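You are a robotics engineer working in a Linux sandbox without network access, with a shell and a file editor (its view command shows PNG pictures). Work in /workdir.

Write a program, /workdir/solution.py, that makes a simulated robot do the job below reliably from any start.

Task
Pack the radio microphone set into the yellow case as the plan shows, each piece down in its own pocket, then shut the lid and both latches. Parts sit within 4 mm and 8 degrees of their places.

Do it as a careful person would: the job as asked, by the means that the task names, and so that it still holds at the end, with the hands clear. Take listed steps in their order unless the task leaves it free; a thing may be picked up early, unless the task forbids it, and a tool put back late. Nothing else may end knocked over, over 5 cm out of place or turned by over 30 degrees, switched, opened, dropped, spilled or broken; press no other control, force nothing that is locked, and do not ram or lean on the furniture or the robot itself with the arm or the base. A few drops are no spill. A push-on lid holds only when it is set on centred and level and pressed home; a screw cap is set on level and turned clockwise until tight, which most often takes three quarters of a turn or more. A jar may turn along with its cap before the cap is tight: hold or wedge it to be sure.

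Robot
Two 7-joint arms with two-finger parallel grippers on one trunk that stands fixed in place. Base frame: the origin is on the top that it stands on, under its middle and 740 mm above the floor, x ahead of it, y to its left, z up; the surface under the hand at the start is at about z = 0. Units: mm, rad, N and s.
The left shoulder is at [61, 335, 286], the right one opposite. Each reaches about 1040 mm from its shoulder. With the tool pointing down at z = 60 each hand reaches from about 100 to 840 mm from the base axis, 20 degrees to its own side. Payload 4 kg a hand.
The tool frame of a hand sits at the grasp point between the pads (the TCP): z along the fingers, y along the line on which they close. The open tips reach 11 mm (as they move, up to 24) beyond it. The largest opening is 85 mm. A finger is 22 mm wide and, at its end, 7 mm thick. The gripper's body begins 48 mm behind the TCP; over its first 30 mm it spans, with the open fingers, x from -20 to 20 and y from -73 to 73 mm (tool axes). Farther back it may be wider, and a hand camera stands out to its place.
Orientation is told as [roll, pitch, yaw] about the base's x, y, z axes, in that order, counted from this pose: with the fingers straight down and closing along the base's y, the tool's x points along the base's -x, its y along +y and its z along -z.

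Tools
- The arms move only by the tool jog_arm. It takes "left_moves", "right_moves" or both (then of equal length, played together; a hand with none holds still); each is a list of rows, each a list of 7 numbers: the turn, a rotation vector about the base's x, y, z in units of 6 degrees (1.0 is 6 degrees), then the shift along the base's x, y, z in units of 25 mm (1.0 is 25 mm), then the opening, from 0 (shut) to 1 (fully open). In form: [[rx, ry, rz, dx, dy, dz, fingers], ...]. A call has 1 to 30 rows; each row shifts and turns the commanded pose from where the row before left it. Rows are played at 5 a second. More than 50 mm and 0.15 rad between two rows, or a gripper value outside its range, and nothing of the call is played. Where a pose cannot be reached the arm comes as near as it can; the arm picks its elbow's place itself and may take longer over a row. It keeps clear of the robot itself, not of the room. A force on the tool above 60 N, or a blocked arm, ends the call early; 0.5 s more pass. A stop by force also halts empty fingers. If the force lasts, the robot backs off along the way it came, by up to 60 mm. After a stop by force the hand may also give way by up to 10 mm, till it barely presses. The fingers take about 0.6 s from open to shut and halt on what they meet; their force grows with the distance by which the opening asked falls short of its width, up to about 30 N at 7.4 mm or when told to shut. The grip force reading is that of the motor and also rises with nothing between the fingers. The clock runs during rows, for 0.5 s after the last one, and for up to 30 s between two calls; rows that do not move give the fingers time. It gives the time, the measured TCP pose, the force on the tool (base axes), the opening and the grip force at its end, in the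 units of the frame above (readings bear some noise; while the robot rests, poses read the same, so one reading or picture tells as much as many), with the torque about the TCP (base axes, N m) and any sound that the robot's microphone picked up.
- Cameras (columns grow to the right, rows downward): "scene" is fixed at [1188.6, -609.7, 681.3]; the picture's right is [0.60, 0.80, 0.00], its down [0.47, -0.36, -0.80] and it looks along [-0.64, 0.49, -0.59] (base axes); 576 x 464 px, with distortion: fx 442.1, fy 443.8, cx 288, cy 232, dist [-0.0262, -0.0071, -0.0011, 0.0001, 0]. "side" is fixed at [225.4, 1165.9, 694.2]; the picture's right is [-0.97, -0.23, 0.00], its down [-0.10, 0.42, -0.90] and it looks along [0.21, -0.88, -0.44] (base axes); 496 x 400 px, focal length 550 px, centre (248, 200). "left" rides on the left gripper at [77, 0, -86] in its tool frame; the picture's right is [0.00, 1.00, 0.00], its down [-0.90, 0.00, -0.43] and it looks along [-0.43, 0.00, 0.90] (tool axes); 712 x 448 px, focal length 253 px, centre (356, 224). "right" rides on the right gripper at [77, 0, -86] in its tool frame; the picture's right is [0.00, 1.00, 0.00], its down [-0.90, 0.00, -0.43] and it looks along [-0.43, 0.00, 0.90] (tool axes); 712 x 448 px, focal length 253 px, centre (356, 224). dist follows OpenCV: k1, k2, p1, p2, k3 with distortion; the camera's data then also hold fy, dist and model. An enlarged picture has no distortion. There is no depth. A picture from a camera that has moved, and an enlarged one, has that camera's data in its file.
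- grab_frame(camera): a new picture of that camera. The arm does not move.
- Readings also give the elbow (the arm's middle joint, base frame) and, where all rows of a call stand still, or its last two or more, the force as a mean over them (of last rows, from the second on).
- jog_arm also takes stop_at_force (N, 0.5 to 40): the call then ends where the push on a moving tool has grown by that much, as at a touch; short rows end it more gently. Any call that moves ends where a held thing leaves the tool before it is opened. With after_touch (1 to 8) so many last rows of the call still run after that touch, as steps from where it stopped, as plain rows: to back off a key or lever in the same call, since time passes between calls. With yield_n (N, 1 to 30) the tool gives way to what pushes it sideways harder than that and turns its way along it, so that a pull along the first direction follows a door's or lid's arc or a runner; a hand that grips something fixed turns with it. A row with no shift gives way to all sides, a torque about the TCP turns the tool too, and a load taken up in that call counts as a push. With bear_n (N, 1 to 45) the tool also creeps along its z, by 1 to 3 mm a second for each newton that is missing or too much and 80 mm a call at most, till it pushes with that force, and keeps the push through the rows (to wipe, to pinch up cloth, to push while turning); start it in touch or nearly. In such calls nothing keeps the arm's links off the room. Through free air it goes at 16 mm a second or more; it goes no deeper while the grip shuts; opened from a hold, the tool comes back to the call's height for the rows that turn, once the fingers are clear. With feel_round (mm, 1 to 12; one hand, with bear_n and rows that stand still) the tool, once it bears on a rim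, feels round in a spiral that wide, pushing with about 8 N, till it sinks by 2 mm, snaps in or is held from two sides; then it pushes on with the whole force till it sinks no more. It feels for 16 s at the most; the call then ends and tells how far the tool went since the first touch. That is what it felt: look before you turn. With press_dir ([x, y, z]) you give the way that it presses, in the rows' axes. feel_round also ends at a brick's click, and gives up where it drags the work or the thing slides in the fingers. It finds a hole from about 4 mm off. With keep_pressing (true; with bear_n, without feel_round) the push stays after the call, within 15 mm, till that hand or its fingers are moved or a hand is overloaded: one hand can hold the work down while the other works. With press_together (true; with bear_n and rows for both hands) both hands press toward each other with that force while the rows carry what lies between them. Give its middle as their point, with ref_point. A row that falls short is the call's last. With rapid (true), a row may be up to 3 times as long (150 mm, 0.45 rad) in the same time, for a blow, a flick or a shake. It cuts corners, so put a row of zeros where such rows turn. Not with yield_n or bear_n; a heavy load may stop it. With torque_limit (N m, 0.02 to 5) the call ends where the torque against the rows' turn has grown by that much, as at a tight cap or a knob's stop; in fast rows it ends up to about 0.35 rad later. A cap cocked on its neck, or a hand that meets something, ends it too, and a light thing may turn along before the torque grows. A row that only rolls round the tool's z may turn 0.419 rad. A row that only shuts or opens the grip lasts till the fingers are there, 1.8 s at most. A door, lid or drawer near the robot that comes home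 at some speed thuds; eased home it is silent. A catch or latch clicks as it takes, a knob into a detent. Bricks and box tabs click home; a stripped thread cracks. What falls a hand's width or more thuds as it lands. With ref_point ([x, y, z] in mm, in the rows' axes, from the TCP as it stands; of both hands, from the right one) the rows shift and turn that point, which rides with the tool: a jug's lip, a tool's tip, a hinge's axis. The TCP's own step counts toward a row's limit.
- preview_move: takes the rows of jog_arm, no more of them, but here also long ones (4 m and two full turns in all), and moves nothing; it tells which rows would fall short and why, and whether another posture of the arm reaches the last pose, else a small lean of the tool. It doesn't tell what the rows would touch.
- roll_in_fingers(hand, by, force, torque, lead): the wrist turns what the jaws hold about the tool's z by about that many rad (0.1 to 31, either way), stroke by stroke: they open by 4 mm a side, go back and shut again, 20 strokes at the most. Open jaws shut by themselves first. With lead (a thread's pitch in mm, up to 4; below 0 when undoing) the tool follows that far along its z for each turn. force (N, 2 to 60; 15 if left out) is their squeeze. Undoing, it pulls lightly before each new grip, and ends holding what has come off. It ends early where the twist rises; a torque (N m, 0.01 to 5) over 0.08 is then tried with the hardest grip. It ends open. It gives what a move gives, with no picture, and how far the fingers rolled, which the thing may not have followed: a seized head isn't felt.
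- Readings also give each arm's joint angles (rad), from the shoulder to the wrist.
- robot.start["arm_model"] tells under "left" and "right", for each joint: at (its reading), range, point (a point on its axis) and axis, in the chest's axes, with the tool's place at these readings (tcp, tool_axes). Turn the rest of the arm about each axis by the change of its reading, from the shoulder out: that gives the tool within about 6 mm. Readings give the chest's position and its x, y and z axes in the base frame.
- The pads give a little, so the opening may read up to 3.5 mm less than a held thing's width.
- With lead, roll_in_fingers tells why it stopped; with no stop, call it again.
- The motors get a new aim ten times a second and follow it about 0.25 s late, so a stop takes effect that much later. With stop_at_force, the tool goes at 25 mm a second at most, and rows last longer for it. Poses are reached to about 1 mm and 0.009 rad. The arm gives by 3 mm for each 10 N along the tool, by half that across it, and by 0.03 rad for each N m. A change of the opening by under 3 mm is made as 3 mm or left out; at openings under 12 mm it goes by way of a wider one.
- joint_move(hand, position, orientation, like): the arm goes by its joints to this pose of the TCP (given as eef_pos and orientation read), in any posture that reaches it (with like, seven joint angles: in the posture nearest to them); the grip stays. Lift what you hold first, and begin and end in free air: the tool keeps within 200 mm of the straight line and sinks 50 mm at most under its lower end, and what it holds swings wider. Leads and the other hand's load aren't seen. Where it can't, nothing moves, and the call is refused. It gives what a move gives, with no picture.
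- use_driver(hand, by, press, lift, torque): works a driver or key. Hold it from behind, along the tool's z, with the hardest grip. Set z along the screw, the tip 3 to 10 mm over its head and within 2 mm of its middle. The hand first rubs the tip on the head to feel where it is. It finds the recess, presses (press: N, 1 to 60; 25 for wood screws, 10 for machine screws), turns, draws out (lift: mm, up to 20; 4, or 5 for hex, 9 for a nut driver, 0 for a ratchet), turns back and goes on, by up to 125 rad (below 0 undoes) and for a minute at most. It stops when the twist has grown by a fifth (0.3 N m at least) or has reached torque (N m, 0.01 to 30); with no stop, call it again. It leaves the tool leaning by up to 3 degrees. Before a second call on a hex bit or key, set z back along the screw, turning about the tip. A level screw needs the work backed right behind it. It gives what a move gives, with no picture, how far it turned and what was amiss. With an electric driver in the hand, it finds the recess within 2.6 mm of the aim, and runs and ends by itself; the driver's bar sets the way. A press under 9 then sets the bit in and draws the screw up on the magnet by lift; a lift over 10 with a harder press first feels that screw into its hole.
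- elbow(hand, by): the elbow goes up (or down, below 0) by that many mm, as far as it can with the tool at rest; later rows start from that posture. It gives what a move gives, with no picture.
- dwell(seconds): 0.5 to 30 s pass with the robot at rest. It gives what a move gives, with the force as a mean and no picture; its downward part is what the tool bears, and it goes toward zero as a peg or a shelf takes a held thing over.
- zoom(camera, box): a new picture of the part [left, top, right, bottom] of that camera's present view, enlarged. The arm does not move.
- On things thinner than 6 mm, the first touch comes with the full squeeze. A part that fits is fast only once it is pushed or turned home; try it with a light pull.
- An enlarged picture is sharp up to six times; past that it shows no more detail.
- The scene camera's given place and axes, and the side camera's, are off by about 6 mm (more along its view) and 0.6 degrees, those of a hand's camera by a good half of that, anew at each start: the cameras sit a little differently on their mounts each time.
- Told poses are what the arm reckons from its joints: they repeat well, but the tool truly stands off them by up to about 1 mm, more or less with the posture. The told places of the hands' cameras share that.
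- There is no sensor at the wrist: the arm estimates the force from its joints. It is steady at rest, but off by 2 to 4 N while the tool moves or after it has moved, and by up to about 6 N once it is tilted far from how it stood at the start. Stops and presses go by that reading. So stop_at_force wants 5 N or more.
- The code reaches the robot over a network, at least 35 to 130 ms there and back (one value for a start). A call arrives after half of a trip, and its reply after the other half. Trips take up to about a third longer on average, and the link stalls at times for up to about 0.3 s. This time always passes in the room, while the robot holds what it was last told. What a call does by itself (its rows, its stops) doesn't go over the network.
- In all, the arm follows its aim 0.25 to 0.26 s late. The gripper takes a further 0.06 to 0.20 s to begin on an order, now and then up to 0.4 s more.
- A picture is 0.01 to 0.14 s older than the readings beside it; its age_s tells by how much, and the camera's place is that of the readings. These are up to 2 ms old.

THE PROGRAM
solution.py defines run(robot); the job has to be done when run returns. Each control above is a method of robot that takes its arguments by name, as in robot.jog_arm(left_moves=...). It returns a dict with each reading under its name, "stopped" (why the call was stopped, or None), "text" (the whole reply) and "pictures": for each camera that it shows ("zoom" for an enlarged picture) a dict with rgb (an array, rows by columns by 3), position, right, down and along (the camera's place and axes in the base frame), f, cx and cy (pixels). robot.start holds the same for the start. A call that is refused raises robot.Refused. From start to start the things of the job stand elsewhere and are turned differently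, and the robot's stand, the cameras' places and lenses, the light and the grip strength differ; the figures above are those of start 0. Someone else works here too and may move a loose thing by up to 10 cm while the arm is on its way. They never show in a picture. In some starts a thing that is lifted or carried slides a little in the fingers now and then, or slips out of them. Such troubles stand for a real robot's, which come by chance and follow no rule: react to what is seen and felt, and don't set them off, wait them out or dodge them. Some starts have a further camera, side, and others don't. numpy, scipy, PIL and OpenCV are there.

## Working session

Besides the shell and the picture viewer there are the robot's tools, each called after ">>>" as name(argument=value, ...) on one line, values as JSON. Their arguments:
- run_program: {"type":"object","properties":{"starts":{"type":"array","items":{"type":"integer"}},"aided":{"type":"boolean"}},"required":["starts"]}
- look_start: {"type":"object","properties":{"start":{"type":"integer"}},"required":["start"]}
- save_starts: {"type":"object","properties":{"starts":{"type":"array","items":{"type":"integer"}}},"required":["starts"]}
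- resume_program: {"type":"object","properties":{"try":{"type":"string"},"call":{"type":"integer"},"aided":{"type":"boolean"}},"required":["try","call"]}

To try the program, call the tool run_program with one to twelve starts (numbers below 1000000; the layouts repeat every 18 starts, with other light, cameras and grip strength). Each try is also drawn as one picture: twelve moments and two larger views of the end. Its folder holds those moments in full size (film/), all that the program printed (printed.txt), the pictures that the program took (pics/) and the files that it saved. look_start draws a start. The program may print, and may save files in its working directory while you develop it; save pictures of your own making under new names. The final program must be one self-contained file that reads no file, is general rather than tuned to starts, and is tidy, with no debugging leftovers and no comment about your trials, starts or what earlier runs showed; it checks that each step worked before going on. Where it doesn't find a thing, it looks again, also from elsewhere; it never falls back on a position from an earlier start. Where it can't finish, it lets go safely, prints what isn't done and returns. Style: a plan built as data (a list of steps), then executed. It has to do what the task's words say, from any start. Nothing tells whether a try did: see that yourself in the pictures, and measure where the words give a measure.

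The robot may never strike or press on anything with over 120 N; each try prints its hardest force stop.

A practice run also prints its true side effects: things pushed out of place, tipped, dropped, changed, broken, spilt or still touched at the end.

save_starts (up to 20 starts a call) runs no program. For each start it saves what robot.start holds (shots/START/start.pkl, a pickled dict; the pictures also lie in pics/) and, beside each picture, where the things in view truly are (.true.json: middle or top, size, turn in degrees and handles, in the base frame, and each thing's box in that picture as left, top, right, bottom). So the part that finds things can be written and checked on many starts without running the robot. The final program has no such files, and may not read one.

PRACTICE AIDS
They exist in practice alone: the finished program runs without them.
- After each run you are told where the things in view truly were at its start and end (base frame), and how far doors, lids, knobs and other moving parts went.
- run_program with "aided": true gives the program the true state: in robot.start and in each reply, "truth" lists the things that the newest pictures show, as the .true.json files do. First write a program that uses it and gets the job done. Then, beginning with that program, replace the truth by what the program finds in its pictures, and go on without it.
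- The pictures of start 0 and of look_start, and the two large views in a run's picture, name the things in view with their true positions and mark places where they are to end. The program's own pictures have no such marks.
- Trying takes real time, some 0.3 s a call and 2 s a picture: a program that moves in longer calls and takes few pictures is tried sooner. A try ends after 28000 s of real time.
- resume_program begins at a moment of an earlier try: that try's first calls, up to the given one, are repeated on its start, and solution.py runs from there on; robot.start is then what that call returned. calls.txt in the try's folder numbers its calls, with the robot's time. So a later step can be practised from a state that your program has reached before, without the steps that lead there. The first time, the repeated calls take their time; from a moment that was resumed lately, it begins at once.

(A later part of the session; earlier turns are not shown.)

```bash
cd /workdir && cat src/k_closing.py; cat dev/build.py dev/drops.py dev/watches.py dev/ex9.py dev/brief.sh; ls dev runs
```

```text
# ---------------------------------------------------------------- lid and latches

TAB_WIDTH, LATCH_WIDTH = 70.0, 36.0
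LID_TOP = RIM + LID_DEPTH
LID_RESTS = (LID_OPEN, *np.radians([76, 66]))   # where the lid stays by itself, its weight over or near the hinge
LATCH_RAISED = np.radians(25)
HOLD_DOWN, MOST_PUSH = 35.0, 47.0
HOLD_OPENING = 42.0
PUSH_LEANS = (0, 0.2, -0.2, 0.4, -0.4)


class Closer(Mover):
    """Works the lid and the latches."""

    def over_case(self, points, side, lean):
        """The poses at points of the case frame with the fingers closing along the hinge, leaning about their tips."""
        frame = self.scene.case.frame
        angles = lean, 0, frame.yaw + side * np.pi / 2
        back = tip_reach(0) * (Frame.of_tool(np.r_[0, 0, 0, angles]).axes[:, 2] + UP)
        return [np.r_[frame(point) - back, angles] for point in points]

    def approaches(self, hand, points, opening, other_arm, touched, leans=(0,)):
        """Each way for a hand through some points: the poses that lead to the first, those at them all, and the joints at the end."""
        solids = self.scene.solids() + other_arm
        room = Space(hand.arm, [solid for solid in solids if solid.name != touched])
        for lean, side in itertools.product(leans, (1, -1)):
            path = np.array(self.over_case(points, side, lean))
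            if Space(hand.arm, other_arm).gaps(path, hand_spheres(opening)).min() < 15 or room.arm_gaps(path)[0].min() < LINK_GAP:
                continue
            route = Space(hand.arm, solids).route(hand.joints, hand.aim, path[0], hand_spheres(max(opening, hand.opening)))
            if route:
                path[:, 5] = route.poses[-1][5]
                joints = room.trace(route.joints, path)
                if joints is not None and self.cleared(hand, [*route.poses, *path[1::len(path) // 6 + 1], path[-1]]):
                    yield route.poses, path, joints

    def reach(self, points, opening, touched):
        """Takes whichever hand can follow some points to the first of them; gives the hand and its poses."""
        for hand in sorted(self.hands, key=lambda hand: hand.idle):
            for way_in, path, _ in self.approaches(hand, points, opening, self.other(hand).parked, touched):
                hand.grip = opening
                hand.go(*way_in)
                return hand, path
        raise Setback(f"no hand gets to the {touched}")

    def swing_lid(self, angle):
        """Pinches the lid's tab and leads the lid round to an angle, easing it home if that is 0."""
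        case = self.scene.case
        points = [lid_frame(a)((0, -269.6, 26)) + 7 * UP for a in np.linspace(case.lid, angle, int(abs(angle - case.lid) / 0.06) + 2)]
        hand, (above, *arc, _) = self.reach([points[0] + 45 * UP, *points, points[-1] + 45 * UP], FULL_OPENING, "lid")
        touched = hand.feel(arc[0]) > 4
        if not touched:
            hand.fingers(TAB_WIDTH - 6)
        if touched or abs(hand.opening - TAB_WIDTH) > 3:
            hand.fingers(FULL_OPENING)
            hand.back_off(above)
            raise Setback("the fingers missed the lid's tab")
        through = hand.play(arc[1:] if angle else arc[1:-2])
        if through and not angle:
            hand.rest()
            through = hand.feel(arc[-1], stride=2.0) < 14
        _, y, z = case.frame.local(hand.pose[:3])
        case.lid = angle if through else np.arctan2(z - RIM - 7, 125 - y) - np.arctan2(26, 269.6)
        hand.fingers(FULL_OPENING)
        hand.back_off(shifted(hand.aim, 45 * UP))
        if not through:
            raise Setback("the lid did not go all the way")

    def see_shut_case(self):
        case = self.scene.case
        points = case.frame(oblong(0, 0, LID_TOP + 8, 330, 250))
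        hand, _ = self.visit(points, np.ones(4), (300, 380), 400)
        picture = hand.look()
        frames = [case.frame @ Frame.flat(0, 0, yaw) for yaw in np.radians(np.arange(-6, 7, 2))]
        frame = search([picture], shut_case_edges, frames, 24, 4)[0][1]
        frame, found = refine(picture, shut_case_edges, frame, (4, 4, 0, 0, 0, 0.03))
        if found.support < 0.5:
            raise Setback("the case does not look shut")
        case.frame = frame

    def shut_lid(self):
        if self.scene.case.lid > 0:
            self.swing_lid(0)
        self.see_shut_case()

    def raise_latch(self, x):
        """Pinches an open latch and turns it up against the lid's rim."""
        case = self.scene.case
        points = [latch_frame(x, a)((0, -17, 54)) + 12 * UP for a in np.linspace(case.latches[x], LATCH_RAISED, 10)]
        hand, (above, *arc) = self.reach([np.r_[points[0][:2], 160], *points], LATCH_WIDTH + 20, "latch")
        hand.go(shifted(arc[0], 45 * UP))
        through = hand.feel(arc[0]) < 4
        if through:
            hand.fingers(LATCH_WIDTH - 6)
            through = abs(hand.opening - LATCH_WIDTH) < 3 and hand.play(arc[1:])
        hand.fingers(LATCH_WIDTH + 20)
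        hand.back_off(np.r_[hand.aim[:2], above[2:]])
        if not through:
            self.see_shut_case()
            raise Setback("the fingers missed the latch")
        case.latches[x] = LATCH_RAISED

    def share_latch(self, x):
        """A way for one hand to bear on the lid, and one for the other to push a latch meanwhile."""
        height = LID_TOP + tip_reach(HOLD_OPENING)
        push = [(x, y, z) for y, z in ((-196, 160), (-196, 88), (-178, 88), (-165, 88))]
        for (along, back), holder in itertools.product(itertools.product((0.7 * x, 0.3 * x, -0.3 * x, -x), (40, 90, 0)), self.hands[::-1]):
            pusher = self.other(holder)
            press = [(along, back, height + z) for z in (40, 12, -8)]
            for hold in self.approaches(holder, press, HOLD_OPENING, pusher.parked, "lid"):
                for way in self.approaches(pusher, push, 0.0, holder.arm.solids(hold[2], HOLD_OPENING), "latch", PUSH_LEANS):
                    return holder, hold, pusher, way
        raise Setback("the hands do not both get to the case")

    def push_home(self, pusher, touch):
        """Pushes a latch in small steps till it clicks; False if the force grows too much first."""
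        unloaded, inward = pusher.force, self.scene.case.frame.axes[:, 1]
        pusher.play(eased(pusher.aim, touch, 8))
        for _ in range(16):
            if "click" in pusher.heard or (unloaded - pusher.force) @ inward > MOST_PUSH:
                break
            pusher.play(np.linspace(pusher.aim, shifted(pusher.aim, 3 * inward), 3)[1:])
        return "click" in pusher.heard

    def press_latch(self, x):
        """One hand bears on the lid so that the case stays put; the other presses a raised latch till it clicks."""
        self.withdraw()
        holder, (holder_in, (clear, low, deep), _), pusher, (pusher_in, (above, back, touch, _), _) = self.share_latch(x)
        holder.grip, pusher.grip = HOLD_OPENING, 0.0
        holder.go(*holder_in)
        holder.go(low, stride=15)
        pusher.go(*pusher_in)
        pusher.go(back, stride=25)
        clicked = False
        if 2 < holder.feel(deep) < 14:
            holder.bear(HOLD_DOWN, keep_pressing=True)
            clicked = self.push_home(pusher, touch)
        pusher.back_off(back)
        holder.back_off(clear)
        pusher.go(above, stride=25)
        self.park(pusher)
        if not clicked:
            self.see_shut_case()
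            raise Setback("the latch did not click")
        self.scene.case.latches[x] = 0.0
import glob,sys
src='\n\n'.join(open(f).read().rstrip('\n')+'\n' for f in sorted(glob.glob('/workdir/src/*.py')))
src=src.replace("import Rotation\n\n\n#","import Rotation\n\n#")
for extra in sys.argv[1:]: src+='\n\n'+open('/workdir/dev/'+extra+'.py').read()
compile(src,'solution.py','exec'); open('/workdir/solution.py','w').write(src); print(len(src.splitlines()),'lines')
_ins=Mover.insert; _done=set(); _dice=None
def _insert(self,hand,target,pocket):
    global _dice
    if _dice is None: _dice=np.random.default_rng(int(abs(self.scene.case.frame.origin[0])*10))
    if pocket not in _done and _dice.random()<.8:
        _done.add(pocket); case=self.scene.case.frame
        for _ in range(8):
            xy=np.clip(np.array([pocket.x,pocket.y])+_dice.normal(0,35,2)+(0,-25),(-170,-135),(170,80))
            pose=over(self.placing(hand,target),hand.load.kind,target); pose=pose+np.r_[case((*xy,0))[:2]-target.frame.origin[:2],0,0,0,_dice.normal(0,.6)]
            if attempt('inject',self.travel,hand,pose):
                g=hand.grip; hand.fingers(min(hand.grasp.width+22,85)); hand.play([hand.aim]*2); hand.rest()
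                hand.play(eased(hand.aim,shifted(hand.aim,40*UP),20)); hand.fingers(g)
                _log('DROP',hand.load.kind.name,xy.round()); raise Setback('injected')
    _done.add(pocket)
    return _ins(self,hand,target,pocket)
Mover.insert=_insert
_watch(Workplace,'raise_hands',lambda r,s:[h.joints.round(1).tolist() for h in s.hands])
_watch(Workplace,'find_case',lambda r,s:_case(s.scene.case.frame))
_watch(Workplace,'calibrate_cameras',lambda r,s:_case(s.scene.case.frame)+str([(h.mount.origin.round(1).tolist(),np.degrees(Rotation.from_matrix(h.mount.axes).as_rotvec()).round(2).tolist()) for h in s.hands]))
_watch(_G,'calibrate',lambda r,*a:f'support {r[2].support:.2f} {r[2].count}')
_watch(Workplace,'read_plan',lambda r,s:f'{s.scene.board.origin.round()} {np.degrees(s.scene.board.yaw):.1f} '+str([(t['centre'],t['yaw']) for t in _D.truth if 'plan' in t['name']])+str(all(k is p.kinds[0] for p,k in s.wanted.items())))
_watch(Workplace,'visit',lambda r,s,*a,**k:f'{r[0].side} {r[0].aim[:3].round()} {np.degrees(r[0].aim[4:]).round()} share {r[1].mean():.2f}')
for _n in('survey','notice','identify','look_round','notice_fallen','review'): _watch(Workplace,_n,quiet=True)
_watch(_G,'match',lambda r,p,k,*a,**kw:f'  #{getattr(p,"index","")} {k.name} {r.score:.2f} {r.frame.origin.round() if r.frame else None} {_vs(k,r.frame)}' if _D.stack[-1]!='notice' else None)
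_watch(_G,'match_fallen',lambda r,p,k,near,*a:f'  FALLEN #{[q.index for q in p]} {k.name} near {near.round()} {r.score:.2f} shown {r.shown:.2f} {r.frame and r.frame.origin.round()} up {r.frame and r.frame.axes[2].round(2)} {_vs(k,r.frame)}')
_watch(Workplace,'inspect',lambda r,s,k,p:(lambda q:f'  FALLEN -> {q.kind.name} turns {q.turns} pocket {q.pocket and q.pocket.name} lean {np.degrees(np.arccos(min(1,q.frame.axes[2,2]))):.0f} {_vs(q.kind,q.frame)}')(s.scene.pieces[-1]))
def _inv(r,p,k,h):
    d=r.frame@h.inverse()
    return f'  #{p.index} {k.name} {r.score:.2f} shown {r.shown:.2f} moved {(r.frame.origin-h.origin).round(1)} {np.degrees(Rotation.from_matrix(d.axes).as_rotvec()).round(1)} {_vs(k,p.tool@r.frame)} sq {max(h.squeeze if h.load else 0 for h in _D.job.hands)}'
_watch(_G,'see_held',_inv)
_watch(Mover,'choose',lambda r,*a,**k:r and f'{r[0].piece.kind.name} {r[0].hand.side} {r[1][-1][:3].round()} {np.degrees(r[1][-1][3:]).round()} w{r[0].grasp.width} twist {r[0].grasp.twist:.1f} tcost {r[0].target.cost:.0f} legs {len(r[1])}' or 'NONE')
for _n in('take','insert','put_away','watch_load'): _watch(Mover,_n,quiet=True)
def _keep(r,*a,**k): _D.last=r
_watch(_G,'refine',_keep); _watch(_G,'settle',_keep)
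_watch(Workplace,'see_case',lambda r,s,h,p,*a:f'  #{p.index} {r} {_D.last[1].support:.2f}/{_D.last[1].count} '+_case(s.scene.case.frame))
_watch(Workplace,'hunt_case')
_watch(Workplace,'swing_out')
_watch(Mover,'sits',lambda r,s,h,p,pc:f'  #{p.index} {r} {pc.kind.name} {_D.last.score:.2f} shown {_D.last.shown:.2f} {(s.scene.case.frame@pc.seat).local(_D.last.frame.origin).round(1)} seat-'+_vs(pc.kind,s.scene.case.frame@pc.seat))
_watch(Workplace,'track',lambda r,s,h,p,q:f'  #{p.index} {q.kind.name} {"GONE" if r is None else round(r,1)} {_D.last.score:.2f} shown {_D.last.shown:.2f} {_vs(q.kind,q.frame)}' if r is None or r>4 or np.linalg.norm(q.frame.origin[:2]-h.aim[:2])<45 else None)
_watch(Hand,'feel',lambda r,h,p,*a,**k:f'  short {r:.1f} {(h.pose-p)[:3].round(1)} F {h.force}')
_watch(Hand,'bear',lambda r,h,*a,**k:f'  BEAR {h.pose[:3].round(1)} F {h.force} {_D.text.split("first touch")[-1][:24] if "feel_round" in k else ""}')
_watch(Hand,'can',lambda r,h,p:None if r else f'  CANNOT {h.side} {_D.text[:250]}')
_watch(Hand,'fingers',lambda r,h,o:f'  {o:.0f} -> {h.opening} {_D.reply.get(h.side+"_gripper_force")}' if o<h.opening-1.5 or o<42 else None)
for _n in('swing_lid','raise_latch','press_latch','recover'): _watch(Closer,_n)
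_watch(Job,'check_pockets'); _watch(Job,'make_room')
_watch(Job,'restage',lambda r,s,p,*a,**k:f'stage {r} {p.kind.name}')
_watch(Mover,'set_down',lambda r,s,h,t:f'stage at {t.frame.origin.round()} up {t.frame.axes[2].round(1)}')
_watch(Job,'pack',quiet=True)
_watch(Closer,'see_shut_case',lambda r,s,*a:f'{_D.last[1].support:.2f} '+_case(s.scene.case.frame))
_watch(_G,'read_label',lambda r,*a:f'  {np.round(r,2)}' if _D.stack[-1]=='identify' else None)
def run(robot):
    j=_restore(robot,'018_start18',84)
    f=j.placing; bias=[np.array([1.8,-1.8,0])]
    j.placing=lambda h,t: shifted(f(h,t),bias[0])
    tin=next(p for p in POCKETS if TIN in p.kinds)
    print(carry_out(j,Step('tin',j.pack,(tin,True))))
    for name,b in (('right windshield pocket',(2.5,0,0)),('inner cell pocket',(2.5,2.5,0))):
        pk=next(p for p in POCKETS if p.name==name); piece=next(p for p in j.packed() if p.pocket is pk)
        j.scene.solids(); piece.pocket=None; bias[0]=np.zeros(3)
        w=j.watch_load
        def wl(h):
            if h.grip:
                g=h.grip; h.fingers(0); h.fingers(g)
            j.watch_load=w; return w(h)
        j.watch_load=wl
        print(attempt('unpack',j.restage,piece,seats(j.scene.case.frame,pk)))
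        bias[0]=np.array(b,float)
        print(carry_out(j,Step(name,j.pack,(pk,True))))
#!/bin/bash
# brief.sh RUN : the notable lines of a log
for d in /workdir/runs/$1*; do echo "== $d"; grep -E "SETBACK|STOP|HEARD|REFUSED|False|NONE|END|calibrate |swing|latch|withdraw|shut|hunt|DROP|FALLEN|GONE|BEAR|CANNOT|make_room|stage|flip" $d/log.txt | cut -c1-${2:-170}; done
dev:
base.py
brief.sh
build.py
debug.py
drops.py
edit1.py
ex1.py
ex2.py
ex3.py
ex4.py
ex5.py
ex6.py
ex7.py
ex8.py
ex9.py
fake.py
h1.py
h2.py
h3.py
k1.py
kin0.py
l1.py
l2.py
l3.py
l4.py
lib.py
m1.py
m2.py
m3.py
m4.py
m5.py
m6.py
m7.py
mont.py
o1.py
o2.py
o3.py
o4.py
o5.py
only_survey.py
show.py
show2.py
show3.py
sub.py
summ.py
t1.py
t2.py
t3.py
t4.py
tools.py
v1.py
v2.py
v3.py
v4.py
v5.py
v6.py
v7.py
v8.py
vis.py
watches.py
x1.py
x2.py

runs:
002_start7
003_start4
004_start4
005_start4
006_start4
007_start0
008_start0
009_start0
010_start0
010_start12
011_start4
012_start4
013_start4
014_start4
015_start4
016_start4
017_start1
017_start2
018_start18
018_start19
018_start21
018_start25
018_start26
018_start31
019_start31
020_start18
021_start41
021_start46
021_start51
```

```bash
cd /workdir && cat dev/debug.py; cat dev/vis.py dev/show3.py dev/o2.py dev/h3.py dev/sub.py; sed -n 150,160p src/d_grasps.py
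```

```text
# ================= development wrapper
import pickle as _pk, time as _time, traceback as _tb, functools as _ft
_N={'radio receiver':RECEIVER,'mains adapter':ADAPTER,'lapel tin':TIN,'red belt pack':RED_PACK,'blue belt pack':BLUE_PACK,'spare cell':CELL,'windshield':WINDSHIELD,'red vocal microphone':RED_MIC,'blue vocal microphone':BLUE_MIC}
class _D: last=None; text=''; reply={}; cmd={}; pics=[]; truth=[]; t=0; calls=0; job=None; stack=[]
_LOG=open('log.txt','w'); _MV=open('moves.txt','w')
def _log(*a): print(f'[{_D.calls} {_D.t:.0f}s]',*a,flush=True,file=_LOG)
class _R:
    def __init__(s,r): s.r=r; s.start=r.start; s.Refused=r.Refused; _D.truth=r.start.get('truth') or []
    def __getattr__(s,n):
        f=getattr(s.r,n)
        def g(**k):
            try: d=f(**k)
            except s.r.Refused as e: _log('REFUSED',n,e); raise
            _D.text=d.get('text','').replace('\n',' '); _D.reply=d
            _D.calls+=1; _D.t=d.get('time_s',_D.t)
            if d.get('truth') and n in('grab_frame','zoom'): _D.truth=d['truth']
            if d.get('stopped') and 'as much as was asked' not in d['stopped']: _log('  STOP',n,d['stopped'][:200])
            if d.get('heard'): _log('  HEARD',d['heard'])
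            for sd in('left','right'):
                if sd+'_eef_pos' not in d: continue
                rows=k.get(sd+'_moves'); m=np.array(d[sd+'_eef_pos'])
                if rows is not None and sd in _D.cmd: _D.cmd[sd]=_D.cmd[sd]+25*np.array(rows)[:,3:6].sum(0)
                if rows is not None or k.get('hand')==sd: print(_D.calls,f'{_D.t:.1f}',n,sd,len(rows or []),'pos',m,'err',(m-_D.cmd.get(sd,m)).round(1),'open',d[sd+'_opening'],'F',d[sd+'_contact_force'],{a:b for a,b in k.items() if 'moves' not in a and n=='jog_arm'},d.get('stopped'),_D.stack[-1:],file=_MV,flush=True)
                if sd not in _D.cmd or (d.get('stopped') and rows is not None) or k.get('hand')==sd: _D.cmd[sd]=m
            return d
        return g
_look=Hand.look
def _look2(self,*a,**k):
    p=_look(self,*a,**k)
    _D.pics.append(dict(jpg=cv2.imencode('.png',p.rgb)[1],position=p.told.origin,right=p.told.axes[:,0],down=p.told.axes[:,1],along=p.told.axes[:,2],f=p.focal[0],cx=p.centre[0]+.5,cy=p.centre[1]+.5,tcp=p.tool.origin,R=p.tool.axes,opening=p.opening,cam=self.side,truth=_D.truth,tag=_D.stack[-1] if _D.stack else '',call=_D.calls,mount=(self.mount.origin,self.mount.axes),state=_state()))
    p.index=len(_D.pics)-1
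    return p
Hand.look=_look2
def _state():
    j=_D.job
    if not j: return None
    s=j.scene; F=lambda f: None if f is None else (f.origin,f.axes)
    return dict(case=F(s.case and s.case.frame),lid=s.case and s.case.lid,board=F(s.board),pieces=[(p.kind.name,F(p.frame),POCKETS.index(p.pocket) if p.pocket else None,F(p.seat)) for p in s.pieces],mounts=[F(h.mount) for h in j.hands],joints=[h.joints for h in j.hands],aims=[h.aim for h in j.hands],spots=list(j.spots))
def _vs(kind,frame):
    c=[t for t in _D.truth if _N.get(t['name']) is kind]
    if not c or frame is None: return ''
    t=min(c,key=lambda t:np.linalg.norm(frame.origin-t['centre']))
    return f"err {(frame.origin-t['centre']).round(1)} {np.degrees(wrap(frame.yaw-np.radians(t['yaw']))):.1f} tilt {t.get('tilt')}"
def _case(f):
    t=[t for t in _D.truth if t['name']=='yellow case']
    return f"case {f.origin[:2].round(1)} {np.degrees(f.yaw):.2f}"+(f" err {(f.origin-t[0]['centre'])[:2].round(1)} {np.degrees(wrap(f.yaw-np.radians(t[0]['yaw']))):.1f}" if t else '')
def _watch(owner,name,show=None,quiet=False):
    get=(lambda:owner[name]) if isinstance(owner,dict) else (lambda:getattr(owner,name))
    try: f=get()
    except (KeyError,AttributeError): return
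    def g(*a,**k):
        if a and isinstance(a[0],Workplace): _D.job=a[0]
        _D.stack.append(name); t0=_time.process_time()
        try: r=f(*a,**k)
        except Setback as e:
            if not getattr(e,'told',0): _log(name,'SETBACK',e); e.told=1
            raise
        finally: _D.stack.pop()
        m=show(r,*a,**k) if show else ''
        if m is not None and not quiet: _log(name,m,f'cpu {_time.process_time()-t0:.1f}' if _time.process_time()-t0>1.5 else '')
        return r
    owner.__setitem__(name,g) if isinstance(owner,dict) else setattr(owner,name,g)
_G=globals()
exec(open('/workdir/dev/watches.py').read())
_run=run
def run(robot):
    try:
        if 'arm_model' in robot.start: _pk.dump(robot.start,open('start.pkl','wb'))
        _run(_R(robot))
    except Exception: print(_tb.format_exc())
    finally: _pk.dump(_D.pics,open('pics.pkl','wb')); _log('END cpu',round(_time.process_time()),'pics',len(_D.pics))

def _restore(robot,run,index):
    import os
    d=_pk.load(open(f'/workdir/runs/{run}/pics.pkl','rb'))[index]; st=d['state']
    p=f'/workdir/runs/{run}/start.pkl'; robot.start=_pk.load(open(p if os.path.exists(p) else f"/workdir/shots/{run.split('start')[1]}/start.pkl",'rb')); _pk.dump(robot.start,open('start.pkl','wb'))
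    j=Job(robot); _D.job=j; r=robot.dwell(seconds=.5); _D.calls=d['call']+1; s=j.scene
    s.case=Case(Frame(*st['case'])); s.case.lid=st['lid']; s.board=Frame(*st['board'])
    for n,f,pk,se in st['pieces']:
        p=Piece(next(k for k in THE_SET if k.name==n),Frame(*f)); s.pieces.append(p)
        if pk is not None: p.pocket=POCKETS[pk]; p.seat=Frame(*se)
    j.spots=[np.array(t['centre'])*(1,1,0) for t in robot.start.get('truth') or [] if t['name'] in _N] if 'spots' not in st else st['spots']
    for h,m,a in zip(j.hands,st['mounts'],st['aims']): h.mount=Frame(*m); h.aim=a; h.read(r); h.aim=h.pose; h.grip=h.opening if h.opening<84 else 85.
    return j
import sys; sys.path.insert(0,'/workdir/dev')
from lib import *
import time
globals().update(load())
from mont import mont
def pic(p,mount=None):
    return Picture(p,mount,Frame(p['tcp'],p['R']) if 'tcp' in p else None,p.get('opening'))
def overlay(P,edges,frame,blockers=None,im=None,reach=1.0):
    im=P.rgb.copy() if im is None else im; loc=P.camera.inverse()@frame
    for e,pts,px,n in traced(P,edges(loc.inverse().origin),loc,blockers):
        w=max(reach*P.focal[0]/np.median(loc(pts)[:,2]),2.5); o,c=edge_offsets(P,e,px,n,w)
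        for u,oo,cc in zip(px,o,c): cv2.circle(im,tuple(np.round(u*16).astype(int)),20,(0,255,0) if cc>.2 and abs(oo)<max(.6*w,1.8) else (255,0,255),-1,cv2.LINE_AA,4)
    return im
def pics(run):
    import glob
    D=pickle.load(open(glob.glob(f'/workdir/runs/{run}')[0]+'/pics.pkl','rb'))
    for d in D: d['rgb']=cv2.imdecode(d['jpg'],1)
    return D
def mpic(d): return pic(d,Frame(*d['mount']))
# show3.py RUN:idx,idx RUN:idx ... ; full pictures
from vis import *
ims=[];names=[]
for a in sys.argv[1:]:
    r,ix=a.split(':'); D=pics(r)
    for i in eval('['+ix+']'): ims.append(D[i]['rgb']); names.append(f"{r[-2:]} #{i} {D[i]['tag']}")
mont(ims,'/workdir/out/m.png',2,1,names)
from vis import *
import types
run=sys.argv[1]; D=pics(run); start=pickle.load(open(f'/workdir/runs/{run}/start.pkl','rb'))
j=Job(types.SimpleNamespace(start=start))
def restore(d):
    st=d['state']; s=j.scene; s.pieces=[]; s.case=Case(Frame(*st['case'])); s.board=Frame(*st['board'])
    for n,f,pk,se in st['pieces']:
        p=Piece(next(k for k in THE_SET if k.name==n),Frame(*f)); s.pieces.append(p)
        if pk is not None: p.pocket=POCKETS[pk]; p.seat=Frame(*se)
    for h,q in zip(j.hands,st['joints']): h.joints=q
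    return j.hands[d['cam']=='right']
if __name__=='__main__':
  for i,d in enumerate(D):
    if d['tag']!='insert': continue
    h=restore(d); P=mpic(d); h.opening=d['opening']
    for p in j.loose():
        t=[t for t in d['truth'] if np.linalg.norm(np.array(t['centre'])-d['tcp'])<45 and t['name'].split()[-1]==p.kind.name.split()[-1]]
        if t and np.linalg.norm(p.frame.origin-d['tcp'])<120: p.frame=Frame.flat(*t[0]['centre'][:2],np.radians(t[0]['yaw']),t[0]['centre'][2])
    out=[]
    for off in ((0,0),(2,-2),(6,0),(0,7),(12,12)):
        j.scene.case.frame=Frame.flat(391.3+off[0],-94+off[1],np.radians(134.25)); t0=time.time()
        r=j.see_case(h,P); f=j.scene.case.frame; out.append(f'{j.last_fit.support:.2f} '+(f'{(f.origin[:2]-(391.3,-94)).round(1)}' if r else '-'))
    print(i,len(j.packed()),int(d['tcp'][2]),j.last_fit.count,' | '.join(out),f'{time.time()-t0:.2f}s')
from h1 import *
H=pickle.load(open('/workdir/out/held.pkl','rb'))
def new(picture,kind,held,sx=1.0,sz=2.5,sw=0.04,sp=0.015,pen=0.012):
    edges, camera, tool = piece_edges(kind), picture.camera.inverse(), picture.tool
    down = unit(-tool.axes[2] * (1, 0, 1))
    axes = np.c_[np.cross((0, 1, 0), down), (0, 1, 0), down]
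    squash = min(picture.opening / kind.size[1], 1) if kind is WINDSHIELD else 1
    def fitted(slide):
        def moved(change): return nudge(np.r_[axes @ (change[:3] + slide * UP), change[3:6]]) @ held
        def seen(change): return tool @ Frame(axes=np.diag([1, squash + change[6], 1])) @ moved(change)
        change = fit([Sight(picture, edges, lambda change: camera @ seen(change), None)], (sx, 0.8, sz, 0.008, sp, 0.008, sw)).change
        return judge(picture, edges, seen(change), None)._replace(frame=moved(change))
    return max(map(fitted, (0, 5, 10, 15)), key=lambda m: m.score - pen * np.linalg.norm(m.frame.origin - held.origin))
def run(fn,label,show=False):
    E={}
    for h in H:
        kind=next(k for k in THE_SET if k.name==h['kind']); d=h['d']; P=h.setdefault('P',mpic(d)); f=Frame(*h['true'])
        if (h['tilt'] or 0)>4 and kind.form!='mic': continue
        if kind.form=='mic': f=f@Frame(axes=turn(pitch=-.039))
        loc=P.tool.inverse()@f; held=Frame(h['nominal'],loc.axes); slide=f.origin-P.tool(h['nominal'])
        r=fn(P,kind,held)
        if np.linalg.norm(slide)>20:
            if show: print('   gone',h['run'],h['i'],kind.name,round(r.score,2))
            continue
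        e=(P.tool@r.frame).origin-f.origin; side=P.tool.axes[:,1]; fwd=unit(np.cross(side,UP))*np.sign(np.cross(side,UP)@P.tool.axes[:,0])
        E.setdefault(kind.name.split()[-1],[]).append((e@fwd,e@side,e[2],r.score))
        if show and (abs(e@fwd)>2.3 or abs(e[2])>4 or r.score<.5): print('   ',h['run'],h['i'],kind.name,np.round(E[kind.name.split()[-1]][-1],2))
    print(label,' | '.join(f"{k[:5]} x {np.mean(v,0)[0]:.1f}±{np.std(v,0)[0]:.1f} z {np.mean(v,0)[2]:.1f}±{np.std(v,0)[2]:.1f}" for k,v in E.items()),'y',np.concatenate(list(E.values()))[:,1].std().round(2))
run(lambda P,k,h:Match(1,h,1),'nominal')
run(lambda P,k,h:new(P,k,h),'new    ',True)
run(lambda P,k,h:new(P,k,h,sx=.6,sw=.08,sp=.008),'tight  ')
run(lambda P,k,h:new(P,k,h,sx=2,sw=.08,sp=.008),'loose x')
def sub(path,*pairs):
    path='/workdir/'+path; s=open(path).read()
    for a,b in pairs:
        assert a in s,(path,a); s=s.replace(a,b)
    open(path,'w').write(s)
def cut(path,a,b,new):
    path='/workdir/'+path; s=open(path).read(); i=s.index(a); j=s.index(b,i) if b else len(s)
    open(path,'w').write(s[:i]+new+s[j:])
            cost += grasp.cost + np.linalg.norm(take[:3] - arm.shoulder) / 250 + np.linalg.norm(take[:3] - put[:3]) / 100
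            found.append((cost + takes[0][0], Transfer(hand, piece, grasp, target, *takes[0][1:])))
    return found


def load_spheres(piece, held, opening):
    """The hand with a piece in it; held is the piece's frame in the tool's."""
    skin = piece.skin()
    return np.r_[hand_spheres(opening), np.c_[held(skin[:, :3]), skin[:, 3]]]
```

```bash
cd /workdir && bash dev/brief.sh 021_start46 200 | head -120
```

```text
== /workdir/runs/021_start46
[5 12s] swing_out  
[10 26s] swing_out  
[16 32s] hunt_case  
[47 92s] calibrate support 0.82 3701 
[114 196s] DROP red microphone [-82. -24.]
[114 196s] insert SETBACK injected
[115 196s] watch_load SETBACK the red microphone has slipped out of the fingers
[139 241s] match_fallen   FALLEN #[32, 33, 34] red microphone near [ 445. -132.   75.] 0.77 shown 0.97 [ 460. -132.   67.] up [0.04 0.01 1.  ] err [1.4 0.1 0. ] 0.2 tilt 60 cpu 40.2
[139 241s] inspect   FALLEN -> red microphone turns 3 pocket None lean 2 err [1.4 0.1 0. ] 0.2 tilt 60 cpu 40.6
[139 241s] choose NONE cpu 2.5
[139 241s] restage stage False red microphone cpu 2.6
[139 241s] make_room  
[139 241s] choose NONE 
[181 321s]   STOP jog_arm stopped in row 2 (right hand): the held thing left the tool; the commanded pose is now the measured one
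[181 321s] take SETBACK the right hand was stopped (stopped in row 2 (right hand): the held thing left the tool; the commanded pose is now the measured one)
[196 342s] set_down stage at [194.  39.  30.] up [0. 0. 1.] 
[222 398s] match_fallen   FALLEN #[43, 44, 45] windshield near [193.  38.  30.] 0.89 shown 1.00 [193.  39.  30.] up [ 0.   -0.01  1.  ] err [-0.2 -0.3 -0.2] -147.5 tilt 0 cpu 8.2
[222 398s] inspect   FALLEN -> windshield turns 0 pocket None lean 0 err [-0.2 -0.3  0. ] -147.5 tilt 0 cpu 8.5
[244 440s] DROP windshield [120. -37.]
[244 440s] insert SETBACK injected
[245 440s] watch_load SETBACK the windshield has slipped out of the fingers
[270 495s] match_fallen   FALLEN #[49, 50, 51] windshield near [333.  -4.  75.] 0.89 shown 0.99 [334.  -6.  64.] up [0.62 0.39 0.68] err [0.9 0.8 1. ] -4.1 tilt 48 cpu 9.3
[270 495s] inspect   FALLEN -> windshield turns 3 pocket None lean 47 err [0.9 0.8 1. ] -4.1 tilt 48 cpu 9.7
[294 537s] set_down stage at [194.  39.  30.] up [0. 0. 1.] 
[294 537s] restage stage True windshield cpu 4.1
[312 568s] match_fallen   FALLEN #[55, 56, 57] windshield near [192.  40.  30.] 0.88 shown 1.00 [193.  40.  31.] up [-0.   -0.01  1.  ] err [0.  0.5 1.4] -139.7 tilt 0 cpu 9.2
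[312 568s] inspect   FALLEN -> windshield turns 0 pocket None lean 0 err [0.  0.5 0. ] -139.7 tilt 0 cpu 9.5
[371 672s] DROP windshield [-170.  -99.]
[371 672s] insert SETBACK injected
[372 672s] watch_load SETBACK the windshield has slipped out of the fingers
[399 723s] match_fallen   FALLEN #[65, 66, 67] windshield near [ 611. -181.   30.] 0.77 shown 0.98 [ 605. -177.   77.] up [-0.79 -0.6  -0.13] err [-0.3 -0.5 -0.3] -12.4 tilt 94 cpu 9.1
[399 723s] inspect   FALLEN -> windshield turns 3 pocket None lean 97 err [-0.3 -0.5 -0.3] -12.4 tilt 94 cpu 9.5
[425 777s] set_down stage at [ 675. -284.   30.] up [0. 0. 1.] 
[425 777s] restage stage True windshield cpu 5.3
[442 805s] match_fallen   FALLEN #[71, 72, 73] windshield near [ 675. -283.   30.] 0.88 shown 0.91 [ 675. -283.   31.] up [0.   0.01 1.  ] err [ 0.6 -0.1  1. ] -97.5 tilt 0 cpu 9.2
[442 805s] inspect   FALLEN -> windshield turns 0 pocket None lean 0 err [ 0.6 -0.1  0. ] -97.5 tilt 0 cpu 9.6
[469 861s] bear   BEAR [ 537.  -125.5   90.6] F [2.4 0.1 6.2] : [-2.3, -1.2, -9.0] che 
[475 866s] see_case   #78 False 0.45/110 case [395.2 -98.9] 134.92 err [-0.8  0.1] -0.1 
[489 877s] see_case   #81 False 0.44/90 case [394.8 -98.7] 134.95 err [-1.2  0.3] -0.0 
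[497 884s] see_case   #83 False 0.46/107 case [395.2 -98.6] 134.97 err [-0.8  0.4] -0.0 
[501 887s] insert SETBACK the windshield does not go into the left windshield pocket
[515 904s] set_down stage at [ 675. -284.   30.] up [0. 0. 1.] 
[540 952s] match_fallen   FALLEN #[88, 89, 90] windshield near [ 671. -267.   30.] 0.89 shown 1.00 [ 672. -267.   31.] up [ 0. -0.  1.] err [0.8 0.7 1.2] 128.8 tilt 0 cpu 9.4
[540 952s] inspect   FALLEN -> windshield turns 0 pocket None lean 0 err [ 0.8  0.7 -0. ] 128.8 tilt 0 cpu 9.8
[540 952s] choose NONE 
[563 1000s] DROP mains adapter [ 5. 22.]
[563 1000s] insert SETBACK injected
[564 1000s] watch_load SETBACK the mains adapter has slipped out of the fingers
[590 1052s] match_fallen   FALLEN #[94, 95, 96] mains adapter near [421. -76.  75.] 0.43 shown 0.97 [ 380. -105.   87.] up [-0.58  0.07 -0.81] err [ 5.   5.4 10.7] 11.2 tilt 0 cpu 19.1
[590 1052s] inspect   FALLEN -> windshield turns 0 pocket None lean 0 err [ 0.8  0.7 -0. ] 128.8 tilt 0 cpu 19.5
[620 1129s] match_fallen   FALLEN #[101, 102, 103] mains adapter near [413. -70.  75.] 0.00 shown 0.00 None up None  cpu 19.5
[620 1129s] inspect   FALLEN -> windshield turns 0 pocket None lean 0 err [ 0.8  0.7 -0. ] 128.8 tilt 0 cpu 19.9
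[633 1174s] visit SETBACK no hand gets a view of the place
[633 1174s] visit SETBACK no hand gets a view of the place
[633 1174s] visit SETBACK no hand gets a view of the place
[633 1174s] visit SETBACK no hand gets a view of the place
[633 1174s] inspect   FALLEN -> windshield turns 0 pocket None lean 0 err [ 0.8  0.7 -0. ] 128.8 tilt 0 
[648 1204s] visit SETBACK no hand gets a view of the place
[648 1204s] visit SETBACK no hand gets a view of the place
[648 1204s] visit SETBACK no hand gets a view of the place
[648 1204s] visit SETBACK no hand gets a view of the place
[648 1204s] inspect   FALLEN -> windshield turns 0 pocket None lean 0 err [ 0.8  0.7 -0. ] 128.8 tilt 0 
[665 1235s] match_fallen   FALLEN #[111, 112, 113] mains adapter near [ 307. -110.   75.] 0.00 shown 0.00 None up None  cpu 20.4
[665 1235s] inspect   FALLEN -> windshield turns 0 pocket None lean 0 err [ 0.8  0.7 -0. ] 128.8 tilt 0 cpu 20.8
[690 1302s] match_fallen   FALLEN #[116, 117, 118] mains adapter near [372. -96.  75.] 0.51 shown 0.88 [ 375. -105.   88.] up [ 0.72  0.09 -0.69] err [-0.   5.3 12.5] -179.7 tilt 0 cpu 16.8
[690 1302s] inspect   FALLEN -> mains adapter turns 3 pocket None lean 134 err [-0.   5.3 12.5] -179.7 tilt 0 cpu 17.2
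[695 1339s] review SETBACK not where it was: mains adapter
[726 1402s] set_down stage at [292. 217.  35.] up [1. 0. 0.] 
[726 1402s] restage stage True mains adapter cpu 10.5
[777 1494s] track   #128 lapel tin GONE 0.10 shown 0.70 err [-2.5 64.3 -0. ] -1.4 tilt 0 
[777 1494s] review SETBACK not where it was: lapel tin
[792 1531s] choose NONE 
[815 1574s] insert SETBACK the right hand fell short
[820 1582s] set_down SETBACK the right hand fell short
[835 1610s] set_down stage at [292. 217.  32.] up [0. 0. 1.] 
[870 1672s] insert SETBACK the left hand fell short
[877 1691s] set_down SETBACK the left hand fell short
[889 1702s] set_down SETBACK something is in the way of the receiver
[902 1722s] set_down SETBACK something is in the way of the receiver
[902 1722s] recover SETBACK the receiver cannot be set down
[903 1722s] put_away SETBACK there is no place for the receiver
[904 1722s] put_away SETBACK there is no place for the receiver
[905 1722s] put_away SETBACK there is no place for the receiver
[905 1722s] pack SETBACK the receiver cannot be set down
[906 1722s] put_away SETBACK there is no place for the receiver
[907 1722s] put_away SETBACK there is no place for the receiver
[908 1722s] put_away SETBACK there is no place for the receiver
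[908 1722s] recover SETBACK the receiver cannot be set down
[909 1722s] put_away SETBACK there is no place for the receiver
[910 1722s] put_away SETBACK there is no place for the receiver
[911 1722s] put_away SETBACK there is no place for the receiver
[911 1722s] pack SETBACK the receiver cannot be set down
[912 1722s] put_away SETBACK there is no place for the receiver
[913 1722s] put_away SETBACK there is no place for the receiver
[914 1722s] put_away SETBACK there is no place for the receiver
[914 1722s] recover SETBACK the receiver cannot be set down
[915 1722s] put_away SETBACK there is no place for the receiver
[916 1722s] put_away SETBACK there is no place for the receiver
[917 1722s] put_away SETBACK there is no place for the receiver
[917 1722s] pack SETBACK the receiver cannot be set down
[918 1722s] put_away SETBACK there is no place for the receiver
[919 1722s] put_away SETBACK there is no place for the receiver
[920 1722s] put_away SETBACK there is no place for the receiver
[920 1722s] recover SETBACK the receiver cannot be set down
[921 1722s] put_away SETBACK there is no place for the receiver
[922 1722s] put_away SETBACK there is no place for the receiver
[923 1722s] put_away SETBACK there is no place for the receiver
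[923 1722s] pack SETBACK the receiver cannot be set down
[924 1722s] put_away SETBACK there is no place for the receiver
[925 1722s] put_away SETBACK there is no place for the receiver
[926 1722s] put_away SETBACK there is no place for the receiver
[926 1722s] recover SETBACK the receiver cannot be set down
[927 1722s] put_away SETBACK there is no place for the receiver
[928 1722s] put_away SETBACK there is no place for the receiver
[929 1722s] put_away SETBACK there is no place for the receiver
[929 1722s] pack SETBACK the receiver cannot be set down
[930 1722s] put_away SETBACK there is no place for the receiver
[931 1722s] put_away SETBACK there is no place for the receiver
[932 1722s] put_away SETBACK there is no place for the receiver
```

```bash
cd /workdir && cat dev/lib.py dev/base.py 2>/dev/null | head -60; grep -n "sits" runs/018_*/log.txt runs/021*/log.txt | grep -E "receiver" | cut -c1-200; grep -E "squeeze|-> " runs/020*/log.txt | head -20
```

```text
import glob,sys,pickle,json
def load(upto='zz'):
    src=''.join(open(f).read()+'\n\n' for f in sorted(glob.glob('/workdir/src/*.py')) if f.split('/')[-1]<=upto)
    open('/tmp/joined.py','w').write(src)
    g={'__name__':'sol'}; exec(compile(src,'/tmp/joined.py','exec'),g); g['G']=g; return {k:v for k,v in g.items() if k!='__name__'}
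NAMES={'radio receiver':'RECEIVER','mains adapter':'ADAPTER','lapel tin':'TIN','red belt pack':'RED_PACK','blue belt pack':'BLUE_PACK','spare cell':'CELL','windshield':'WINDSHIELD','red vocal microphone':'RED_MIC','blue vocal microphone':'BLUE_MIC'}
def truth(s):
    T={}
    for f in glob.glob(f'/workdir/shots/{s%18}/pics/*.true.json'):
        for t in json.load(open(f))['things']: T[(t['name'],tuple(t['centre']))]=t
    return list(T.values())
import numpy as np, pickle, time, os
from scipy.spatial.transform import Rotation as Rot
R0=np.diag([-1.,1.,-1.])
def rz(a): return Rot.from_rotvec([0,0,a]).as_matrix()
def ry(a): return Rot.from_rotvec([0,a,0]).as_matrix()
def rx(a): return Rot.from_rotvec([a,0,0]).as_matrix()
def ori2R(o): return Rot.from_euler('xyz',o).as_matrix()@R0
def R2ori(R): return Rot.from_matrix(R@R0).as_euler('xyz')
def tool(yaw,pitch=0.): return rz(np.radians(yaw))@ry(np.radians(pitch))@R0
class B:
    def __init__(s,robot):
        s.r=robot; s.last=dict(robot.start); s.op={'left':1.,'right':1.}; s.pics=[]; s.cmd={h:s.pose(h) for h in('left','right')}
    def upd(s,d):
        s.last.update(d); return d
    def pose(s,h): return np.array(s.last[h+'_eef_pos'],float),ori2R(s.last[h+'_orientation'])
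    def move(s,h,p,R=None,op=None,step=45,**kw):
        p0,Ra=s.cmd[h]
        if R is None: R=Ra
        if op is not None: s.op[h]=op
        d=np.array(p,float)-p0; w=Rot.from_matrix(R@Ra.T).as_rotvec()
        n=int(max(1,np.ceil(np.linalg.norm(d)/step),np.ceil(np.linalg.norm(w)/0.14)))
        rows=[list(map(float,list(w/n/np.radians(6))+list(d/n/25)+[s.op[h]]))]*n
        while rows:
            r=s.upd(s.r.jog_arm(**{h+'_moves':rows[:30]},**kw)); rows=rows[30:]
            if r['stopped']: print('STOP',r['stopped']); break
        p1,R1=s.pose(h); s.cmd[h]=(p1,R1) if r['stopped'] else (np.array(p,float),R)
        print('move',h,np.round(p,1),'err',(p1-p).round(1),np.degrees(Rot.from_matrix(R1@R.T).as_rotvec()).round(2),'F',s.last[h+'_contact_force'],'t',s.last['time_s'])
        return r
    def grab(s,c,box=None,tag=''):
        r=s.r.grab_frame(camera=c) if box is None else s.r.zoom(camera=c,box=box)
        p=dict(list(r['pictures'].values())[0]); p['cam']=c; p['tag']=tag; p['box']=box
        if c in('left','right'): p['tcp'],p['R']=s.pose(c); p['opening']=s.last[c+'_opening']
        p['truth']=r.get('truth')
        s.pics.append(p); return r
    def save(s): pickle.dump(s.pics,open('pics.pkl','wb'))
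    def zoom(s,h,tag,X,z):
        p,R=s.pose(h); d=R.T@(np.array(X,float)-p)-[77,0,-86]
        u=np.array([d[1],d@[-.903,0,-.43]])/(d@[-.43,0,.903])*253+[356,224]; w=np.array([356,224])/z
        u=np.clip(u,w,[712,448]-w); s.grab(h,[float(x) for x in np.r_[u-w,u+w]],tag)
runs/018_start18/log.txt:106:[252 443s] sits   #50 True receiver 0.86 shown 0.89 [-0.4 -0.1 -1.2] seat-err [0.2 0.  0. ] -0.6 tilt 0 
runs/018_start18/log.txt:297:[632 1079s] sits   #107 True receiver 0.77 shown 0.77 [-0.3 -0.   0.6] seat-err [-0.4 -0.2 -0. ] -0.6 tilt 0 
runs/018_start19/log.txt:151:[305 510s] sits   #67 True receiver 0.86 shown 0.89 [-0.4 -0.8 -0.7] seat-err [-0.4  0.   0. ] 0.3 tilt 0 
runs/018_start19/log.txt:202:[415 676s] sits   #84 True receiver 0.75 shown 1.00 [ 0.2 -0.2  0.2] seat-err [-0.   0.9  0. ] 0.3 tilt 0 
runs/018_start21/log.txt:111:[241 402s] sits   #52 True receiver 0.76 shown 1.00 [ 0.2 -0.4 -0.6] seat-err [ 1.2 -1.5  0. ] -0.3 tilt 0 
runs/018_start21/log.txt:200:[429 703s] sits   #77 True receiver 0.90 shown 0.63 [ 0.5 -0.5 -1.1] seat-err [ 0.6 -1.7  0. ] -0.4 tilt 0 
runs/018_start25/log.txt:151:[301 538s] sits   #72 True receiver 0.77 shown 0.88 [ 0.1 -0.  -0.3] seat-err [ 0.3 -1.4  0. ] -0.0 tilt 0 
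runs/018_start25/log.txt:284:[577 1039s] sits   #108 True receiver 0.75 shown 1.00 [ 0.2 -0.   0.2] seat-err [-0.4 -0.7  0. ] 0.0 tilt 0 
runs/018_start26/log.txt:143:[326 568s] sits   #69 True receiver 0.86 shown 0.89 [-0.7 -0.1 -0.1] seat-err [-0.  -0.1  0. ] -0.1 tilt 0 
runs/018_start26/log.txt:228:[480 824s] sits   #90 True receiver 0.73 shown 0.42 [ 0.7 -0.3 -0.7] seat-err [ 0.3 -1.1  0. ] 0.4 tilt 0 
runs/018_start31/log.txt:124:[291 496s] sits   #55 True receiver 0.86 shown 0.89 [-0.3 -0.1 -1. ] seat-err [-2.  -0.2 -0. ] -0.2 tilt 0 
runs/021_start41/log.txt:232:[622 1090s] sits   #92 True receiver 0.78 shown 0.89 [ 0.9 -0.8 -0.6] seat-err [ 0.7 -1.4  0. ] 0.1 tilt 0 
runs/021_start41/log.txt:663:[1726 3148s] sits   #249 True receiver 0.74 shown 0.94 [1.4 0.1 0. ] seat-err [ 2.3 -0.8  0. ] -0.8 tilt 0 
runs/021_start51/log.txt:313:[860 1655s] sits   #124 True receiver 0.61 shown 1.00 [ 1.1 -0.9  2.8] seat-err [ -0.9   0.4 -11. ] -0.4 tilt 9 
[507 895s] fingers   0 -> 42.0 43.9 
[576 1021s] fingers   36 -> 34.6 4.1 
[583 1032s] fingers   0 -> 23.4 41.6 
[585 1034s] fingers   36 -> 36.4 0.0 
[588 1036s] fingers   0 -> 0.0 31.1 
[590 1038s] fingers   36 -> 36.0 0.0 
[612 1080s] inspect   FALLEN -> windshield turns 1 pocket None lean 95 err [-0.1 -0.2 -0.8] 173.4 tilt 95 cpu 8.5
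[629 1128s] fingers   36 -> 35.3 3.7 
[667 1201s] inspect   FALLEN -> windshield turns 0 pocket None lean 0 err [-0.1 -0.5  0. ] -95.8 tilt 0 cpu 9.3
[677 1225s] fingers   36 -> 35.7 2.2 
[708 1270s] fingers   0 -> 19.9 44.0 
[720 1291s] fingers   28 -> 28.0 0.2 
[743 1332s] fingers   0 -> 19.9 44.2 
[763 1362s] fingers   28 -> 28.0 0.1 
```

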